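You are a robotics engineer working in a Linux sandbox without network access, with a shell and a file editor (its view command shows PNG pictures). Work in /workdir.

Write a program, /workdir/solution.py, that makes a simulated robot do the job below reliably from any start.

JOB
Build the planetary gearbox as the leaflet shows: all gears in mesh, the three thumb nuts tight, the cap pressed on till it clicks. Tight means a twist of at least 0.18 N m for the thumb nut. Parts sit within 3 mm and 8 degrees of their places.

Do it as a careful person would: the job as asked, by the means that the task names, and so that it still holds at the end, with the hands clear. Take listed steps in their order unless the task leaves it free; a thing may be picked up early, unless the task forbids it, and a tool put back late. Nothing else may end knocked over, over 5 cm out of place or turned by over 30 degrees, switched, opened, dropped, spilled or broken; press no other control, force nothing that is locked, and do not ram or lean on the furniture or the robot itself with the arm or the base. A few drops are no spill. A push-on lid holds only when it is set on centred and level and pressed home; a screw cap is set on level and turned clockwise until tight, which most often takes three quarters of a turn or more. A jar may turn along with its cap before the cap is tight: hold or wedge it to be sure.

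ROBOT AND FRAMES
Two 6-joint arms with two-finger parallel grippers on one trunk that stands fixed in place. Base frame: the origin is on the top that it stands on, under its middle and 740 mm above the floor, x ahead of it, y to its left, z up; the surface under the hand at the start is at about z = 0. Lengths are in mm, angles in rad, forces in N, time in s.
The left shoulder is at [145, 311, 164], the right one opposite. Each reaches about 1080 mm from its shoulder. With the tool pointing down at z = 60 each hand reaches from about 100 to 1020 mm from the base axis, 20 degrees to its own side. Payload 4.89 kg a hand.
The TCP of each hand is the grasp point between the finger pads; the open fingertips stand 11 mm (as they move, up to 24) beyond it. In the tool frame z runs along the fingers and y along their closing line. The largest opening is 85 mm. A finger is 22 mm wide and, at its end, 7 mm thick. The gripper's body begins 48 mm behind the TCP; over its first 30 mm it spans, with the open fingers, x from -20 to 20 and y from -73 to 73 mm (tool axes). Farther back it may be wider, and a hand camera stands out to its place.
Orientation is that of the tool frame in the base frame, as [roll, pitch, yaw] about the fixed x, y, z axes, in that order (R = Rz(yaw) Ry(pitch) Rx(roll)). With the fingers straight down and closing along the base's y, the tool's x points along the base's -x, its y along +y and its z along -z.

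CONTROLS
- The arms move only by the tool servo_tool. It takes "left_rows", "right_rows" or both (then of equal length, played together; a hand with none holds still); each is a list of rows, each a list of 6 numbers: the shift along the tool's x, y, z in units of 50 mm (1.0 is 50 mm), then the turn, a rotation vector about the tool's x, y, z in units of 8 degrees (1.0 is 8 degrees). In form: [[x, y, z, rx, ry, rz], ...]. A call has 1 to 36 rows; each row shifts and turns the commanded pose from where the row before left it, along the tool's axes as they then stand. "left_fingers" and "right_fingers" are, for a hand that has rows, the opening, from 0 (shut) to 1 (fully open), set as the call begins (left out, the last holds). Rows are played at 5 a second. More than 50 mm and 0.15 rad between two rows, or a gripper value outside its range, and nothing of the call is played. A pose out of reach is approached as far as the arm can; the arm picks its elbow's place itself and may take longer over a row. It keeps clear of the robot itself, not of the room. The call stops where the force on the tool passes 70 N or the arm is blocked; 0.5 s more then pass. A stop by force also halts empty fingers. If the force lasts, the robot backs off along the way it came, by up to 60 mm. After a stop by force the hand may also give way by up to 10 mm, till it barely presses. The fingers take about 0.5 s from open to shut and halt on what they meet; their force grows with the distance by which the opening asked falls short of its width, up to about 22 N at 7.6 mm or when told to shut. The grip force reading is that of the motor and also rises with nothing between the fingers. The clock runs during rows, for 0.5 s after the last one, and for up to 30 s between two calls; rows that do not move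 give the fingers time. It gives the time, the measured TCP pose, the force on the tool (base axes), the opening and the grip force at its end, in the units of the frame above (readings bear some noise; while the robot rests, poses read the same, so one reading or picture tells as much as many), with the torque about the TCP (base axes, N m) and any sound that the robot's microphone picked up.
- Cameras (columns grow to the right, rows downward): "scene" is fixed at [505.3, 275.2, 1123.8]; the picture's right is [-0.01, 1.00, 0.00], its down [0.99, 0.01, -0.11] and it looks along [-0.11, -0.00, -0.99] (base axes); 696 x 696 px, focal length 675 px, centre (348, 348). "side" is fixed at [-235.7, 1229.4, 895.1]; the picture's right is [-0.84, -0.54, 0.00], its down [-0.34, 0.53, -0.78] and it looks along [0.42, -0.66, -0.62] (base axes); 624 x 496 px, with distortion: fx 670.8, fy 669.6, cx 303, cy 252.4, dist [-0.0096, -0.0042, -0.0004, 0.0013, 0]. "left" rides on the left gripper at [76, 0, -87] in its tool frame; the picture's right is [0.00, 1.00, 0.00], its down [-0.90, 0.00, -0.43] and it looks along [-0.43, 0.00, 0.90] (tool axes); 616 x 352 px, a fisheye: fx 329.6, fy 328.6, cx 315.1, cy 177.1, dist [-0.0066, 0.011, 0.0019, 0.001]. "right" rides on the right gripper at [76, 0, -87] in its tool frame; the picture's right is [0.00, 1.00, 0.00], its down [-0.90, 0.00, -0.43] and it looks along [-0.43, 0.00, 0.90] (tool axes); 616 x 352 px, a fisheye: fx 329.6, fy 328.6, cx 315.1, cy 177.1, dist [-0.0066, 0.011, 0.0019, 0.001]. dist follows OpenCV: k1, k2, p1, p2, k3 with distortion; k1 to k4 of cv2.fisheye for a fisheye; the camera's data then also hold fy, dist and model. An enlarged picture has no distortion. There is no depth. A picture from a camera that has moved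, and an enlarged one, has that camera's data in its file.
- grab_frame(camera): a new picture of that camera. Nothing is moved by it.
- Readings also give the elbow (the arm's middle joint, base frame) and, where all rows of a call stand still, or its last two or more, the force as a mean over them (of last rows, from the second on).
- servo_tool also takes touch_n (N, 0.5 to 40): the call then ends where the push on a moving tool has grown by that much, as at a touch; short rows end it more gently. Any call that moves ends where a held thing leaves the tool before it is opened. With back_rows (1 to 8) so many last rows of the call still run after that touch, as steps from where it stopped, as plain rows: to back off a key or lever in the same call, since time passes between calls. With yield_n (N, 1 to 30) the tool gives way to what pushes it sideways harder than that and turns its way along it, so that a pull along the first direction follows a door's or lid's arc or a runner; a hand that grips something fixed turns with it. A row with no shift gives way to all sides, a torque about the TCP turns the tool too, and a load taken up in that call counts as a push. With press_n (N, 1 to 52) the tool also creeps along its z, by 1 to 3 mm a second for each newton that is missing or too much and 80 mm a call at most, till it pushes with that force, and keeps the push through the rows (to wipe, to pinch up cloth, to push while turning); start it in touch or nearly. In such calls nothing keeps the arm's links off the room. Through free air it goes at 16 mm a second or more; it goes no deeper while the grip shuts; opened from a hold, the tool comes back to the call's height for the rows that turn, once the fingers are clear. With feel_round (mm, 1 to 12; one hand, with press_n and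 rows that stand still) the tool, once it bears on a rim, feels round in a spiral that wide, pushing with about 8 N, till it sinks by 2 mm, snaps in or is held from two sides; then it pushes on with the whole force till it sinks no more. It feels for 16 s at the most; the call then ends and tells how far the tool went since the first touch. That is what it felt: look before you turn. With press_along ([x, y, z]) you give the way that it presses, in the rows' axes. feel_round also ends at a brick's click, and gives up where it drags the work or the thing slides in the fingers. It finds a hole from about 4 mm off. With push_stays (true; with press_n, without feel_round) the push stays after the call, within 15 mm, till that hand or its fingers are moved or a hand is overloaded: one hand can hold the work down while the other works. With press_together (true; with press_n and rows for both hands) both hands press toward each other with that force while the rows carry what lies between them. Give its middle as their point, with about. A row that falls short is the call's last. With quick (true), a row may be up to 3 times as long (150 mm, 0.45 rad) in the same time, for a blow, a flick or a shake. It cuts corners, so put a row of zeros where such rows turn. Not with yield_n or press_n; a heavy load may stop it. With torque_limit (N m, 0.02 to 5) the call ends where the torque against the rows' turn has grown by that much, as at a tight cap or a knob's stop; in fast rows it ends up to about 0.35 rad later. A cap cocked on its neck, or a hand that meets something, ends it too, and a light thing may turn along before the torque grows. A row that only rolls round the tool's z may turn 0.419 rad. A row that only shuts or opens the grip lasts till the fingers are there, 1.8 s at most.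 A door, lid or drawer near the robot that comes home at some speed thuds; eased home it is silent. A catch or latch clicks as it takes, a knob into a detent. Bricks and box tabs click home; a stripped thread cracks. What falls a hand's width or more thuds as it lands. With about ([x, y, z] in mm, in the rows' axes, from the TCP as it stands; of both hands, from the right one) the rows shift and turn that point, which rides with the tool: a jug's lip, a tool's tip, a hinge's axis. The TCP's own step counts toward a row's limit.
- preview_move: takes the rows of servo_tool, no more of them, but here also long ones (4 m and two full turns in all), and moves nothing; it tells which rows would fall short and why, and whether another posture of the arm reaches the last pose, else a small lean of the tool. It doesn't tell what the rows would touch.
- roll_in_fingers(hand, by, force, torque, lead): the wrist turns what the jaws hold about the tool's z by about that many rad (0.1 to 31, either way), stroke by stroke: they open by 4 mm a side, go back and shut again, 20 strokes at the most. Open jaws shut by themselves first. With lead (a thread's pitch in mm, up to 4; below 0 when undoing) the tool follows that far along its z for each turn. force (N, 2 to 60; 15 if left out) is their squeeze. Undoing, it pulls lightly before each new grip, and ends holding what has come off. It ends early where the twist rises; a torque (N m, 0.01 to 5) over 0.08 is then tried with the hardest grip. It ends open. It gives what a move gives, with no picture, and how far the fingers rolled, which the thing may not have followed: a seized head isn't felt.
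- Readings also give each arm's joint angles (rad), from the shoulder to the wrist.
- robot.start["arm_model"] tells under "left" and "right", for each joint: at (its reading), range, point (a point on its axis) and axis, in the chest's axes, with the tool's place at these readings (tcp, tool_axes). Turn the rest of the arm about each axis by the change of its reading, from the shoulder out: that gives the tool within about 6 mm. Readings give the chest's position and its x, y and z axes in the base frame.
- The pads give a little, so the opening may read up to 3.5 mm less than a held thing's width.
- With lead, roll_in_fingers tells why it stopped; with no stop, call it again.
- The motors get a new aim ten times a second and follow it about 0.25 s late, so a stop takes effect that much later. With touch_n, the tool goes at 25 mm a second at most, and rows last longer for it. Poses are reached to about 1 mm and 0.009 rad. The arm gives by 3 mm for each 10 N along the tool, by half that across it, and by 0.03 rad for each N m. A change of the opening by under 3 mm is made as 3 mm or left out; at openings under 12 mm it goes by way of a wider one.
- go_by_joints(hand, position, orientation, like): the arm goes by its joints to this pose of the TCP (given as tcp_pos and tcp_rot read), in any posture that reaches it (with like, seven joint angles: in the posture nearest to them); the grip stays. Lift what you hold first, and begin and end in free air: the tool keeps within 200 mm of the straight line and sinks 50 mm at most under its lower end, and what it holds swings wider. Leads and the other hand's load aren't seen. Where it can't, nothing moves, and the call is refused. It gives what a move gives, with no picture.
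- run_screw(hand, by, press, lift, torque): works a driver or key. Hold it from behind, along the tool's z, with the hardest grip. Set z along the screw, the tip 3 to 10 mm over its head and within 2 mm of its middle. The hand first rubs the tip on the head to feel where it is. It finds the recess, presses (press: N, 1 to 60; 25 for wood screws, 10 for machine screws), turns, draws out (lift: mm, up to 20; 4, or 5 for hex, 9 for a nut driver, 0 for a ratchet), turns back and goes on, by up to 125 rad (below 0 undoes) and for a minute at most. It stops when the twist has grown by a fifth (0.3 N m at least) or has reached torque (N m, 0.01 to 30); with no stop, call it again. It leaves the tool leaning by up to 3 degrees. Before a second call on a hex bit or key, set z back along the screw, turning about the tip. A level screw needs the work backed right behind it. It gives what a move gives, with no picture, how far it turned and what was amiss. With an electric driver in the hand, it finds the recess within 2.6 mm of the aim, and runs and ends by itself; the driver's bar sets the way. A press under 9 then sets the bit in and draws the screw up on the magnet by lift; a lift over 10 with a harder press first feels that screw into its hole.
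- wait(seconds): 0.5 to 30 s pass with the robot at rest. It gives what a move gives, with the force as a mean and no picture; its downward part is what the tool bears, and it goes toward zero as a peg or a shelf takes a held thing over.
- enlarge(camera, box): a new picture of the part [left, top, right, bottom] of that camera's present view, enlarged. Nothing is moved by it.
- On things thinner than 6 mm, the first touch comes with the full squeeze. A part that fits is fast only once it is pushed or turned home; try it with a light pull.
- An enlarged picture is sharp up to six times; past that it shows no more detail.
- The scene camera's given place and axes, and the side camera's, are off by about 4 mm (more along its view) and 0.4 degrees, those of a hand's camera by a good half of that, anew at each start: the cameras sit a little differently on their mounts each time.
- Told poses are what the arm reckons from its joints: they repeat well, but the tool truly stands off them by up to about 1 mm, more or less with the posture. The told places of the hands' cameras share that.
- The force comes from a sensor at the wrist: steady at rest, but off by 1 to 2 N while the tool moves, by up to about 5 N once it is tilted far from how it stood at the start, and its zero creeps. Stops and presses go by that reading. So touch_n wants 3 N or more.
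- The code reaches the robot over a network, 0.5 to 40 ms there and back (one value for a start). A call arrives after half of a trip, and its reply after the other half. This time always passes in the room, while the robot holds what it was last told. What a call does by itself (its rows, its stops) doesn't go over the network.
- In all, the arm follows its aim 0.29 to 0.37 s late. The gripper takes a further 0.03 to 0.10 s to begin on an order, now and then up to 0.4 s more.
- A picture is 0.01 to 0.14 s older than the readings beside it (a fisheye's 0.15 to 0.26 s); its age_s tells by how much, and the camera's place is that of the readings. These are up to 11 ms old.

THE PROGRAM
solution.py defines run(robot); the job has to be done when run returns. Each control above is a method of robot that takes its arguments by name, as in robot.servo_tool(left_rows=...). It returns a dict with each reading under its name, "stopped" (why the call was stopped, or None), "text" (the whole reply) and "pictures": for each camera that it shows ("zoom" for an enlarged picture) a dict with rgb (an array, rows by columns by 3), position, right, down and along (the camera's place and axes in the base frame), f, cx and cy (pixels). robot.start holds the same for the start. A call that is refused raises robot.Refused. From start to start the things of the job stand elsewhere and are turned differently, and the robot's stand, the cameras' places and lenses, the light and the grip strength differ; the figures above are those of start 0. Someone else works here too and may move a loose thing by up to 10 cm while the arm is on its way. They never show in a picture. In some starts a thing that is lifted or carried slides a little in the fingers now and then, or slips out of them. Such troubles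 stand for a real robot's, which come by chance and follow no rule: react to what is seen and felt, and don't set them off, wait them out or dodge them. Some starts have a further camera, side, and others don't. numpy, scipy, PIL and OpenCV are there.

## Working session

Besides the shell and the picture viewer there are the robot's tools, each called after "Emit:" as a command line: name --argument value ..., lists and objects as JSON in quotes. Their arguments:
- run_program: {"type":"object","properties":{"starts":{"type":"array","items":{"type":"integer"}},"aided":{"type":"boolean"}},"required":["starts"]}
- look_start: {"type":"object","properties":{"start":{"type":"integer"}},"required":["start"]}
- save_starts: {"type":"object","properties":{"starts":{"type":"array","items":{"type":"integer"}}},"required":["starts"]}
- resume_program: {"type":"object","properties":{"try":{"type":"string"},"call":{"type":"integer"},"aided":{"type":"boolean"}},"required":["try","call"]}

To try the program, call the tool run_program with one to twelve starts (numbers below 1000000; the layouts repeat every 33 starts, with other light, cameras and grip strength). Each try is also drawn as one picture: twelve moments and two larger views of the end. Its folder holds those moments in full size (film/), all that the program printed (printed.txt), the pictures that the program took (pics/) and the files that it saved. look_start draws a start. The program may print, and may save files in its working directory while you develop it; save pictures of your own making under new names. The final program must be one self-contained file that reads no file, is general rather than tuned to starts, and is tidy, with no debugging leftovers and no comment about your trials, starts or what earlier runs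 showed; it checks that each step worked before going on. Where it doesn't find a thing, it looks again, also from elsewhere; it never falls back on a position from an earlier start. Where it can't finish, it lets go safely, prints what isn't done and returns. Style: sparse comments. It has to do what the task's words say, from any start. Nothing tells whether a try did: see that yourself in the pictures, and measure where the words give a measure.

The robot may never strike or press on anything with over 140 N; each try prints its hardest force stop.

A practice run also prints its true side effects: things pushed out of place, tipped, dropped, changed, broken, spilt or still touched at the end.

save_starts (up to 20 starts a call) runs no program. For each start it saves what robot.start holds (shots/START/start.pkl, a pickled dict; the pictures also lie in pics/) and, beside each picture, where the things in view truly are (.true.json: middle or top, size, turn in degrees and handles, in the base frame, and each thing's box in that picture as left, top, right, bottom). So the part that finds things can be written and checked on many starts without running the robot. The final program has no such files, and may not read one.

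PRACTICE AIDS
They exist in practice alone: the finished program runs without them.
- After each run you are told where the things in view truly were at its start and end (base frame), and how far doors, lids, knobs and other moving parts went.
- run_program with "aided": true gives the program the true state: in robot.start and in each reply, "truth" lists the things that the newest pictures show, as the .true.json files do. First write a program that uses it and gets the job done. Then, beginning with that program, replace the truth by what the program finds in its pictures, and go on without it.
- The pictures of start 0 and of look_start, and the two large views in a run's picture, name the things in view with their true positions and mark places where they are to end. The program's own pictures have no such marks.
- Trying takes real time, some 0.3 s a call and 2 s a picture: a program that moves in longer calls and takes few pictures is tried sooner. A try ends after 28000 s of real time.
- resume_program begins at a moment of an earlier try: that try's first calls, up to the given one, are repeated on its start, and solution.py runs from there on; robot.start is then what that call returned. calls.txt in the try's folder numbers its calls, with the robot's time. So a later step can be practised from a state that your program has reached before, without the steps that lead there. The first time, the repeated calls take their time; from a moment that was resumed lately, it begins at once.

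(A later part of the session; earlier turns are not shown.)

```bash
cd /workdir && grep -nE "cap" runs/025_start39/log.txt | cut -c1-200 | head -20; awk '/=== STEP 18/,0' runs/025_start39/log.txt | cut -c1-420 | head -40
```

```text
23:  104 examine 19 left [368.63 967.49   6.  ] [('cap', 0.14)] [365.94 954.8   -0.  ] 0.0
24:  107 examine 20 left [503.48 953.96   6.  ] [('cap', 0.1)] [493.91 943.     0.  ] 0.0
43:  166 examine 36 right [  94.03 -314.2     6.  ] [('cap', 0.92)] [  93.16 -313.18   -0.02] 0.0
46:  177 examine 39 right [ 239.81 -639.1     6.  ] [('cap', 0.38)] [ 241.84 -632.05    0.  ] 0.0
48:  184 examine 41 right [ 242.72 -639.74    6.  ] [('cap', 0.35)] [ 241.12 -638.47   -0.  ] 0.0
830: 2931 === STEP 18 cap call 667
831: 2931 fetch cap left [  93.16 -313.18   -0.02] cost 2.15 unavoidable 0.09 [np.float64(2.15), np.float64(75.05)]
832: 2931 bring out cap left 0.45 [-15.45   4.14   0.  ]
840: 2963 fetch cap left [  93.16 -313.18   -0.02] cost 2.22 unavoidable 0.09 [np.float64(2.22), np.float64(75.05)]
841: 2963 bring out cap right 0.51 [-46.36  12.42   0.  ]
849: 3001 fetch cap left [  93.16 -313.18   -0.02] cost 2.22 unavoidable 0.09 [np.float64(2.22), np.float64(75.05)]
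850: 3002 bring out cap right 0.51 [-46.36  12.42   0.  ]
855: 3015 fetch cap left [  93.16 -313.18   -0.02] cost 2.22 unavoidable 0.09 [np.float64(2.22), np.float64(75.05)]
856: 3016 bring out cap left 0.69 [-46.36  12.42   0.  ]
865: 3053 fetch cap left [  93.16 -313.18   -0.02] cost 2.33 unavoidable 0.09 [np.float64(2.33), np.float64(75.05)]
866: 3054 bring out cap left 1.01 [-16.    27.71   0.  ]
873: 3073 fetch cap left [  93.16 -313.18   -0.02] cost 2.33 unavoidable 0.09 [np.float64(2.33), np.float64(75.05)]
874: 3073 bring out cap left 1.04 [-27.71 -16.     0.  ]
878: 3079 fetch cap left [  93.16 -313.18   -0.02] cost 2.33 unavoidable 0.09 [np.float64(2.33), np.float64(75.05)]
879: 3079 bring out cap left 1.13 [-12.42  46.36   0.  ]
 2931 === STEP 18 cap call 667
 2931 fetch cap left [  93.16 -313.18   -0.02] cost 2.15 unavoidable 0.09 [np.float64(2.15), np.float64(75.05)]
 2931 bring out cap left 0.45 [-15.45   4.14   0.  ]
 2931 travel left [  94.11 -309.63   97.95] yaw 75.0 extra 0.0 41
 2933 park right 0.08 [ -37.72 -879.73  390.  ]
 2948   play right 36 {} [  29.7 -819.8  389.8] err [ 0.34  0.82 -0.2 ] F [0.2 0.4 0.3] w 28.7  
 2950   play right 5 {} [ -38.  -879.   389.9] err [-0.28  0.73 -0.1 ] F [-0.1  0.3 -0.2] w 28.7  
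 2960   play left 36 {'left_fingers': 0.36470588235294116} [ 117.2 -277.1  114.5] err [ 0.08 -0.04  0.27] F [ 1.3 -1.6  0.1] w 30.8  
 2962   play left 7 {'left_fingers': 0.36470588235294116} [  94.1 -309.5   98. ] err [-0.01  0.13  0.05] F [ 1.4 -1.4  0.1] w 30.8  
 2963 TROUBLE the left arm cannot work there
 2963 fetch cap left [  93.16 -313.18   -0.02] cost 2.22 unavoidable 0.09 [np.float64(2.22), np.float64(75.05)]
 2963 bring out cap right 0.51 [-46.36  12.42   0.  ]
 2967 travel right [  96.34 -301.32   90.98] yaw 75.0 extra 0.35 57
 2967 park left 0.0 [630.63 605.41 390.  ]
 2983   play left 36 {} [554.6 483.4 389.2] err [-0.19  1.09 -0.8 ] F [ 0.3 -1.2  0.6] w 30.8  
 2985   play left 8 {} [630.1 606.2 389.1] err [-0.53  0.79 -0.9 ] F [-0.1 -1.5  0.2] w 30.8  
 2995   play right 36 {'right_fingers': 0.36470588235294116} [ 168.2 -175.   389.2] err [ 0.68  1.06 -0.79] F [ 0.4  0.5 -0.3] w 31.5  
 3001   play right 23 {'right_fingers': 0.36470588235294116} [  96.8 -300.6   90.6] err [ 0.46  0.72 -0.38] F [0.6 0.8 0. ] w 31.5  
 3001 TROUBLE the right arm cannot work there
 3001 fetch cap left [  93.16 -313.18   -0.02] cost 2.22 unavoidable 0.09 [np.float64(2.22), np.float64(75.05)]
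 3002 bring out cap right 0.51 [-46.36  12.42   0.  ]
 3002 travel right [  96.34 -301.32   90.98] yaw -105.0 extra 0.0 42
 3013   play right 36 {'right_fingers': 0.36470588235294116} [ 106.  -265.1  140. ] err [ 0.04  0.32 -0.98] F [ 0.4  0.8 -0.4] w 31.5  
 3015   play right 8 {'right_fingers': 0.36470588235294116} [  96.3 -301.2   90.4] err [-0.04  0.12 -0.58] F [0.5 1.  0.2] w 31.5  
 3015 TROUBLE the right arm cannot work there
 3015 fetch cap left [  93.16 -313.18   -0.02] cost 2.22 unavoidable 0.09 [np.float64(2.22), np.float64(75.05)]
 3016 bring out cap left 0.69 [-46.36  12.42   0.  ]
 3016 travel left [  96.34 -301.32   90.98] yaw -105.0 extra 0.0 42
 3019 park right 0.05 [ 157.72 -879.73  390.  ]
 3033   play right 36 {} [ 290.6 -516.3  390. ] err [-0.19 -0.1   0.  ] F [-0.1  0.6 -0.2] w 31.5  
 3038   play right 22 {} [ 156.6 -878.9  389.2] err [-1.12  0.83 -0.8 ] F [0.5 0.9 0. ] w 31.5  
 3047   play left 36 {'left_fingers': 0.36470588235294116} [ 121.1 -207.1  221.7] err [-0.46  0.09 -0.41] F [ 1.  -2.2  0.8] w 30.8  
 3049   play left 8 {'left_fingers': 0.36470588235294116} [  96.6 -301.8   90.5] err [ 0.26 -0.48 -0.48] F [ 0.9 -2.3  0.6] w 30.8  
 3049 TROUBLE the left arm cannot work there
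 3053   play left 13 {} [  96.4 -301.5  180.4] err [ 0.03 -0.12 -0.52] F [ 1.5 -1.4  0.3] w 30.8  
 3053 fetch cap left [  93.16 -313.18   -0.02] cost 2.33 unavoidable 0.09 [np.float64(2.33), np.float64(75.05)]
 3054 bring out cap left 1.01 [-16.    27.71   0.  ]
 3054 travel left [  99.84 -309.32   95.25] yaw 30.0 extra 0.02 44
 3054 park right 0.24 [ -37.72 -879.73  390.  ]
 3058   play right 7 {} [ -38.6 -879.4  389.8] err [-0.88  0.33 -0.2 ] F [ 0.6  0.4 -0.4] w 31.5  
```

```bash
cd /workdir && grep -E "calib|mount" runs/025_start38/log.txt | cut -c1-200; awk '/=== STEP 0/,/=== STEP 1/' runs/025_start38/log.txt | grep -v "  play" | cut -c1-200 | head -50
```

```text
  224 calib 46 0.88 [261.52  52.65  -6.64] [ 0.12  0.24 30.08]
  229 calib 47 0.59 [264.58  52.13  -4.27] [-0.3   0.6  29.74]
  235 calib 48 0.86 [268.25  52.85  -6.41] [ 0.1  -0.17 30.08]
  241 calib 49 0.89 [267.23  50.87  -7.1 ] [-0.04 -0.17 30.01]
  249 calib 50 0.5 [268.23  48.75  -2.08] [-0.49 -0.09 31.46]
  255 calib 51 0.49 [265.22  46.5   -2.7 ] [ 0.04  0.69 29.55]
  263 calib 52 0.88 [261.19  47.1   -6.56] [-0.15  0.27 30.01]
  263 mount left [  1.66  -2.59  -5.04  -0.07  -0.29   0.2  264.75  49.95  -1.09   0.53] 30.27 rms [0.25 0.62 0.21 0.21 1.24 0.94 0.25]
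  280 calib 53 0.85 [266.1   46.8    5.32] [  0.04  -0.17 -89.78]
  285 calib 54 0.86 [269.08  49.85   5.21] [  0.06   0.07 -89.88]
  291 calib 55 0.86 [268.31  50.68   5.68] [  0.    -0.04 -89.75]
  296 calib 56 0.87 [267.97  53.48   4.59] [ -0.05  -0.02 -89.81]
  304 calib 57 0.86 [266.55  53.12   5.23] [  0.01   0.13 -89.78]
  310 calib 58 0.67 [262.38  52.02   4.25] [  0.36   0.8  -90.44]
  318 calib 59 0.87 [262.7   48.91   5.82] [ -0.04  -0.05 -89.89]
  318 mount right [  2.83  -0.22   5.23  -0.05  -0.04   0.01 265.45  49.88   0.21  -1.57] -89.83 rms [0.07 0.06 0.1  0.09 0.07 0.69 0.09]
  318 === STEP 0 bearing call 93
  318 fetch bearing left [481.92 405.    -0.03] cost 1.14 unavoidable 0.21 [np.float64(3.32), np.float64(1.14), np.float64(32.18), np.float64(6.15)]
  319 bring out bearing left 0.14 [  4.14 -15.45   0.  ]
  319 travel left [478.53 404.09  97.4 ] yaw -165.0 extra 0.0 25
  331 locate 61 bearing 0.93 0.92 moved [ 7.63  1.69 -1.78] free z -3.03 tilt 0.73 [489.55 406.68  -1.81] 0.0
  339 locate 62 bearing 0.88 0.87 moved [ 0.24 -0.15 -0.15] free z -2.71 tilt 0.5 [489.79 406.54  -1.96] 0.01
  350 hold 63 bearing 0.81 0.82 [-0.18 -0.23  0.23 -0.01 -0.36  0.  ] [-0.39 -0.22  0.54  0.   -0.59  0.  ]
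  350 put down bearing 0.22 [447.07 351.05  28.56]
  351 travel left [447.07 351.05 103.56] yaw 165.1 extra 0.0 6
  366 fetch bearing left [450.55 350.54  -0.28] cost 0.08 unavoidable 0.21 [np.float64(3.32), np.float64(0.08), np.float64(32.18), np.float64(0.86)]
  366 travel left [450.63 350.46  98.3 ] yaw 134.95 extra 0.0 7
  373 gone cap [486.37 401.93  -0.01]
  374 examine 65 left [486.37 401.93   5.99] [('cap', 0.0)] [485.44 394.26   0.  ] 0.0
  376 locate 66 bearing 0.95 0.94 moved [-1.29  0.36 -1.37] free z -4.75 tilt 1.49 [449.25 350.9   -1.65] -30.04
  382 locate 67 bearing 0.92 0.92 moved [ 0.23 -0.36 -0.26] free z -3.52 tilt 1.03 [449.49 350.54  -1.91] -30.04
  392 hold 68 bearing 0.85 0.86 [-0.23 -0.19  0.5  -0.09 -0.02 -0.  ] [-0.43 -0.18  0.77 -0.13 -0.02  0.  ]
  392 travel left [265.33  50.31 150.91] yaw -120.09 extra 0.0 20
  392 park right 0.0 [ 507.   -565.24  390.  ]
  411 hold 69 bearing 0.84 0.85 [-0.12 -0.    0.14 -0.1  -0.12  0.  ] [-0.16 -0.    0.17 -0.21  0.02 -0.01]
  413 gearbox 70 0.86 [264.84  50.28  -1.71] -89.75 moved [-0.61  0.39 -1.91]
  420   lower 0 left [0.56 0.05 1.67]
  427   lower 0.8 left [0.36 0.05 1.57]
  437   lower 1.2 left [ 0.56 -0.35  1.57]
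  444   lower 1.8 left [ 0.56 -0.55  1.57]
  444 TROUBLE the bearing did not go in
  448 travel left [264.64  50.65 149.13] yaw -120.01 extra 0.0 1
  453 hold 71 bearing 0.84 0.84 [-0.08 -0.02  0.17 -0.06  0.05 -0.  ] [-0.19 -0.02  0.33 -0.18 -0.11 -0.  ]
  455 gearbox 72 0.86 [265.16  50.38  -1.63] -89.73 moved [0.32 0.1  0.08]
  460   lower 0 left [ 0.43 -0.29  1.42]
  466   lower 0.8 left [ 0.13 -0.39  1.42]
  472   lower 1.2 left [ 0.33 -0.29  1.42]
  481   lower 1.8 left [0.33 0.11 1.32]
  481 TROUBLE the bearing did not go in
  485 put down bearing 0.28 [474.58 350.01  26.61]
  485 travel left [474.58 350.01 101.61] yaw -75.26 extra 0.0 13
  499 fetch bearing left [474.73 350.33  -0.21] cost 0.09 unavoidable 0.21 [np.float64(3.32), np.float64(0.09), np.float64(32.18), np.float64(1.88)]
  499 travel left [474.72 350.29  98.3 ] yaw -104.92 extra 0.0 6
  507 locate 74 bearing 0.92 0.91 moved [ 0.45 -0.76 -1.5 ] free z -3.04 tilt 0.24 [475.18 349.58  -1.71] 120.09
  512 locate 75 bearing 0.89 0.87 moved [-0.16  0.25 -0.36] free z -3.22 tilt 0.79 [475.02 349.83  -2.08] 120.08
  522 hold 76 bearing 0.84 0.85 [-0.46 -0.24  0.53 -0.04  0.03 -0.  ] [-0.74 -0.23  0.93 -0.02 -0.28  0.  ]
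  522 travel left [265.89  51.19 149.28] yaw 60.28 extra 0.0 40
  537 hold 77 bearing 0.87 0.87 [-0.09  0.01  0.14  0.02  0.07 -0.  ] [-0.16  0.01  0.25  0.03 -0.02 -0.  ]
  540 gearbox 78 0.86 [264.16  49.22  -1.69] -89.73 moved [-1.01 -1.16 -0.06]
  545   lower 0 left [ 0.37 -0.74  1.24]
  551   lower 0.8 left [ 0.37 -0.64  1.14]
  558   lower 1.2 left [ 0.07 -0.54  1.24]
  566   lower 1.8 left [0.17 0.36 1.34]
  566 TROUBLE the bearing did not go in
  570 travel left [264.93  50.14 149.36] yaw 60.28 extra 0.0 1
  573 hold 79 bearing 0.86 0.86 [-0.07  0.    0.09 -0.01  0.11 -0.  ] [-0.11  0.    0.16  0.02  0.06 -0.  ]
```

```bash
cd /workdir && wc -l src/*.py && ls
```

```text
   91 src/a_geo.py
  124 src/b_shape.py
  122 src/c_parts.py
  205 src/d_view.py
   89 src/e_reach.py
  187 src/f_arm.py
  184 src/g_bench.py
  256 src/h_cell.py
  129 src/i_gearbox.py
  206 src/j_hands.py
  303 src/k_job.py
   71 src/z_dev.py
 1967 total
build.py
cal0.py
dev0.py
dry.py
ed.py
hexdata.pkl
lint.py
mod0.py
mod1.py
mod2.py
mod3.py
mont.py
mount7.pkl
off.py
ortho.py
pics
probe.py
probe_t.py
runs
s.py
shots
solution.py
src
st.py
start0
t.py
t2.py
t3.py
t_b.py
t_e.py
t_fetch.py
t_n.py
t_s.py
tq.py
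v.py
view
```

```bash
cd /workdir && cat src/a_geo.py src/b_shape.py src/c_parts.py
```

```text
"""Builds the two-stage planetary gearbox. Lengths are in mm, angles in rad."""
import contextlib
import functools
import itertools
from typing import NamedTuple

import cv2
import numpy as np
from scipy import ndimage
from scipy.optimize import least_squares
from scipy.spatial.transform import Rotation

cv2.setNumThreads(1)
DEG = np.pi / 180
UP = np.array([0.0, 0.0, 1.0])


# ---------------------------------------------------------------- frames

def unit(v):
    v = np.asarray(v, float)
    return v / (np.linalg.norm(v, axis=-1, keepdims=True) + 1e-12)


def wrap(angle, period=2 * np.pi):
    return (angle + period / 2) % period - period / 2


def polar(r, angle, z=0.0):
    return np.stack(np.broadcast_arrays(r * np.cos(angle), r * np.sin(angle), z), -1).astype(float)


def turn(rotvec):
    return cv2.Rodrigues(np.asarray(rotvec, float))[0]


def rotvec(R):
    return Rotation.from_matrix(R[:3, :3]).as_rotvec()


def frame(p=(0, 0, 0), R=np.eye(3)):
    T = np.eye(4)
    T[:3, :3], T[:3, 3] = R, p
    return T


def upright(p=(0, 0, 0), yaw=0.0):
    return frame(p, turn(UP * yaw))


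def downward(p=(0, 0, 0), yaw=0.0):
    """Tool pose with the fingers straight down and the hand camera on the side of yaw."""
    return frame(p, turn(UP * yaw) @ np.diag([1.0, -1.0, -1.0]))


def inverse(T):
    return frame(-T[:3, :3].T @ T[:3, 3], T[:3, :3].T)


def apply(T, P):
    return np.asarray(P, float) @ T[:3, :3].T + T[:3, 3]


def shifted(T, by):
    return frame(T[:3, 3] + by, T[:3, :3])


def at_height(T, z):
    return shifted(T, UP * (z - T[2, 3]))


def turned_about(T, point, vec):
    R = turn(vec)
    return frame(point + R @ (T[:3, 3] - point), R @ T[:3, :3])


def yaw_of(T):
    return np.arctan2(T[1, 0], T[0, 0])


def tilt_of(T):
    return np.arccos(np.clip(T[2, 2], -1, 1))


def heading(v):
    return np.arctan2(v[1], v[0])


def flat_gap(a, b):
    return float(np.hypot(a[0] - b[0], a[1] - b[1]))


# ---------------------------------------------------------------- shapes of the parts

class Shape:
    """Edges of a part, with height maps of its top and underside to tell which edges are hidden."""
    CELL = 0.2

    def __init__(self, radius, height, fold, spacing):
        self.radius, self.height, self.fold, self.spacing = radius, height, fold, spacing
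        self.size, self.half = np.hypot(radius, height / 3), int(radius / self.CELL) + 4
        n = 2 * self.half + 1
        self.top, self.under = np.full((n, n), -99, 'f4'), np.full((n, n), 999, 'f4')
        self.points, self.tangents, self.walls, self.marks = np.zeros((0, 3)), np.zeros((0, 3)), [], []

    def grid(self):
        axis = (np.arange(2 * self.half + 1, dtype='f4') - self.half) * self.CELL
        return np.meshgrid(axis, axis, indexing='ij', sparse=True)

    def solid(self, inside, low, high):
        self.top = np.where(inside, np.maximum(self.top, high), self.top).astype('f4')
        self.under = np.where(inside, np.minimum(self.under, low), self.under).astype('f4')

    def edge(self, points, tangents):
        self.points = np.vstack([self.points, points])
        self.tangents = np.vstack([self.tangents, np.broadcast_to(tangents, np.shape(points))])

    def between(self, a, b):
        a, b = np.asarray(a, float), np.asarray(b, float)
        n = max(1, round(np.linalg.norm(b - a) / self.spacing))
        return a + (np.arange(n)[:, None] + 0.5) / n * (b - a)

    def line(self, a, b):
        self.edge(self.between(a, b), unit(np.subtract(b, a)))

    def circle(self, r, z, at=(0, 0, 0)):
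        n = 6 * max(2, round(r / self.spacing))
        angles = np.arange(n) * 2 * np.pi / n
        self.edge(polar(r, angles, z) + at, polar(1, angles + np.pi / 2))

    def mark(self, colour, r, z, at=(0, 0, 0)):
        self.marks.append((colour, polar(r, np.arange(24) * 15 * DEG, z) + at))
        return self

    def lathe(self, profile, at=(0, 0, 0)):
        """Body of revolution; the profile (r, z) runs from the outer foot up and inward."""
        x, y = self.grid()
        r = np.hypot(x - at[0], y - at[1])
        radii, heights = np.array(profile, float)[::-1].T
        self.solid((r >= radii[0]) & (r <= radii[-1]), heights.min(),
                   np.interp(r, radii + 1e-6 * np.arange(len(radii)), heights))
        for radius, z in profile:
            if radius > 0:
                self.circle(radius, z, at)
        for (r0, z0), (r1, z1) in zip(profile, profile[1:]):
            if r0 == r1 and z1 > z0:
                self.walls.append((np.asarray(at, float), r0, z0, z1))

    def prism(self, corners, low, high):
        corners = np.asarray(corners)[:, :2]
        mask = np.zeros(self.top.shape, 'u1')
        cv2.fillPoly(mask, [np.round((corners[:, ::-1] / self.CELL + self.half) * 16).astype('i4')], 1, shift=4)
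        self.solid(mask > 0, low, high)
        for z in (low, high):
            for a, b in zip(corners, np.roll(corners, -1, 0)):
                self.line([*a, z], [*b, z])

    def teeth(self, count, phase, flank, low, high, roof):
        """Teeth with roof-shaped ends; the flank lists (radius, half width) from the inside out."""
        x, y = self.grid()
        r, off = np.hypot(x, y), wrap(np.arctan2(y, x) - phase, 2 * np.pi / count)
        along, across = r * np.cos(off), abs(r * np.sin(off))
        radii, widths = np.array(flank).T
        width = np.interp(along, radii, widths, left=-1, right=-1)
        drop = roof * across / np.maximum(width, 0.1)
        self.solid(across <= width, low + drop, high - drop)
        for k in range(count):
            T = upright(yaw=phase + k * 2 * np.pi / count)
            self.line(*apply(T, [(radii[0], 0, high), (radii[-1], 0, high)]))
            for side, z in itertools.product((-1, 1), (low + roof, high - roof)):
                for (r0, w0), (r1, w1) in zip(flank, flank[1:]):
                    self.line(*apply(T, [(r0, side * w0, z), (r1, side * w1, z)]))

    def inside(self, P, slack=0.0):
        i, j = (np.clip(np.rint(P[..., k] / self.CELL).astype(int) + self.half, 0, 2 * self.half) for k in (0, 1))
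        return (P[..., 2] < self.top[i, j] - slack) & (P[..., 2] > self.under[i, j] + slack)

    def finish(self):
        side = np.cross(self.tangents, UP) * 0.45
        real = ~(self.inside(self.points + side, -0.05) & self.inside(self.points - side, -0.05))
        self.points, self.tangents = self.points[real], self.tangents[real]
        return self

    def hides(self, P, eye):
        rays, bound = unit(eye - P), np.hypot(self.radius, self.height / 2)
        to_middle = UP * self.height / 2 - P
        nearest = (to_middle * rays).sum(1)
        near = (np.linalg.norm(to_middle - nearest[:, None] * rays, axis=1) < bound) & (nearest > -bound)
        hidden = np.zeros(len(P), bool)
        if near.any():
            starts, rays = (P + rays * (nearest - bound).clip(0)[:, None])[near].astype('f4'), rays[near].astype('f4')
            reach = min(2 * bound, ((self.height - starts[:, 2]) / rays[:, 2].clip(0.01)).max())
            steps = np.r_[0.8:6:0.6, 6:max(reach, 0) + 7:1.5].astype('f4')
            hidden[near] = self.inside(starts[:, None] + rays[:, None] * steps[:, None], 0.15).any(1)
        return hidden

    def cloud(self):
        return self.points[np.unique(np.round(self.points / 4), axis=0, return_index=True)[1]]

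    def edges(self, eye):
        """Points and tangents of the edges that are seen from eye, in the part's own frame."""
        points, tangents = [self.points], [self.tangents]
        for at, r, low, high in self.walls:
            gap = flat_gap(eye, at)
            if gap > r + 0.15 * abs(eye[2]):
                for side in (-1, 1):
                    foot = at + polar(r, heading(eye - at) + side * np.arccos(r / gap))
                    points.append(self.between(foot + UP * low, foot + UP * high))
                    tangents.append(np.broadcast_to(UP, points[-1].shape))
        points, tangents = np.vstack(points), np.vstack(tangents)
        side = unit(np.cross(tangents, eye - points)) * 0.3
        seen = ~(self.hides(points + side, eye) & self.hides(points - side, eye))
        return points[seen], tangents[seen]



POSTS = np.radians([90, 210, 330])
PINS = np.radians([30, 150, 270])
FLANK = [(11.8, 1.88), (14, 2.04), (15.5, 1.62), (17.2, 0.76)]


def base_shape():
    s = Shape(70, 109, 3, 2.5)
    s.lathe([(55, 35.5), (55, 45.8), (48, 45.8), (48, 43.4), (15.15, 43.4), (14.15, 42.4), (14.15, 38.4), (7.95, 38.4)])
    for at in polar(60, POSTS):
        s.lathe([(8.9, 10), (8.9, 45.8), (2.9, 45.8), (2.9, 107.3), (2, 108.4), (0, 108.4)], at)
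    return s.finish().mark('dull', 51.5, 45.8)


def board_shape():
    s = Shape(107, 12, 4, 4)
    s.prism(polar(106, np.radians([45, 135, 225, 315])), 0, 12)
    return s.finish()


def bearing_shape():
    s = Shape(14, 8, 0, 1.5)
    s.lathe([(13.86, 0.55), (13.86, 7.8), (6.05, 7.8)])
    s.finish()
    s.circle(11.7, 8)
    s.circle(8.2, 8)
    return s.mark('red', 10, 8)


def carrier_shape(plate, geared):
    s = Shape(38, plate + 21.2, 3, 2)
    top = plate + 5
    s.lathe([(16, plate), (16, top), (6, top), (6, top + 13.65), (4.6, top + 15.1), (0, top + 15.1)])
    for angle in PINS:
        s.prism(apply(upright(yaw=angle), [(5, -8, 0), (30, -8, 0), (30, 8, 0), (5, 8, 0)]), plate, top)
        s.lathe([(8, plate), (8, top), (4, top), (4, top + 14.8), (2.82, top + 16.2), (0, top + 16.2)], polar(30, angle))
    if geared:
        s.teeth(12, 0, FLANK, 0, 10, 2.1)
        s.lathe([(11.5, 0), (11.5, plate), (0, plate)])
    else:
        s.lathe([(6, 1.45), (6, plate), (0, plate)])
        s.circle(4.6, 0)
    return s.finish().mark('green' if geared else 'red', 12, top)


def ring_shape():
    s = Shape(69, 23.6, 3, 3)
    s.lathe([(55, 0), (55, 23.6), (48, 23.6)])
    for at in polar(60, POSTS):
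        s.lathe([(8.45, 0), (8.45, 23.6), (3.3, 23.6)], at)
    s.teeth(36, 0, [(42.8, 0.65), (48, 3.3)], 3.5, 17.5, 2.8)
    return s.finish().mark('blue', 51.5, 23.6)


def planet_shape():
    s = Shape(17.5, 18, 12, 1.5)
    s.teeth(12, 0, FLANK, 0, 10, 2.1)
    s.lathe([(11.9, 0), (11.9, 9.5), (8, 9.5), (8, 17.5), (7.57, 18), (4.26, 18)])
    return s.finish().mark('yellow', 9.5, 9.5)


def sun_shape():
    s = Shape(17.5, 56, 6, 1.5)
    s.teeth(12, 0, FLANK, 0, 10, 2.1)
    s.lathe([(11.3, 0), (11.3, 17), (5.8, 17), (5.8, 36.2), (0, 36.2)])
    hexagon = polar(5.6, np.arange(6) * 60 * DEG)
    s.prism(hexagon, 36.2, 47.2)
    s.lathe([(3.63, 47.2), (3.63, 55), (2.6, 56), (0, 56)])
    s.finish()
    for corner in hexagon:
        s.line(corner + 37 * UP, corner + 47 * UP)
    return s.mark('orange', 8.5, 17)


def lid_shape():
    s = Shape(69, 15, 3, 2.5)
    s.lathe([(55, 0), (55, 5), (19, 5), (19, 15), (15.1, 15), (14.15, 14), (14.15, 10), (7.4, 10)])
    for at in polar(60, POSTS):
        s.lathe([(8.85, 0), (8.85, 5), (3.4, 5)], at)
    return s.finish().mark('dull', 17, 15)


def nut_shape():
    s = Shape(13.1, 17, 8, 1.2)
    angles = np.arange(64) * np.pi / 32
    s.prism(polar(12.25 + 0.8 * np.cos(8 * angles), angles), 7, 17)
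    s.lathe([(7.2, 0), (7.2, 7), (0, 7)])
    s.finish()
    s.circle(4.5, 17)
    s.circle(3.3, 17)
    return s.mark('grey', 8.5, 17)


def crank_shape():
    s = Shape(44, 32, 1, 1.5)
    s.lathe([(11, 0), (11, 12), (0, 12)])
    s.prism([(8, -6.9), (42.6, -6.9), (42.6, 6.9), (8, 6.9)], 0, 6.6)
    s.lathe([(7, 6.6), (7, 29.7), (5, 32), (0, 32)], (36, 0, 0))
    s.finish()
    for a, b in itertools.pairwise(polar(5.95, np.arange(7) * 60 * DEG, 12)):
        s.line(a, b)
    return s.mark('grey', 8.5, 12).mark('red', 3, 30, (36, 0, 0))


def cap_shape():
    s = Shape(9, 12, 0, 1.2)
    s.lathe([(9, 0), (9, 10), (7, 12), (0, 12)])
    return s.finish().mark('white', 4.5, 12)


def holder_shape():
    s = Shape(19.5, 31, 0, 2)
    s.lathe([(19.5, 0), (19.5, 31), (7, 31)])
    return s.finish().mark('dull', 13, 31)


SHAPES = {'base': base_shape(), 'bearing': bearing_shape(), 'output carrier': carrier_shape(25.5, False),
          'middle carrier': carrier_shape(18.8, True), 'ring': ring_shape(), 'planet': planet_shape(),
          'sun': sun_shape(), 'lid': lid_shape(), 'nut': nut_shape(), 'crank': crank_shape(), 'cap': cap_shape(),
          'holder': holder_shape()}
BOARD = board_shape()
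```

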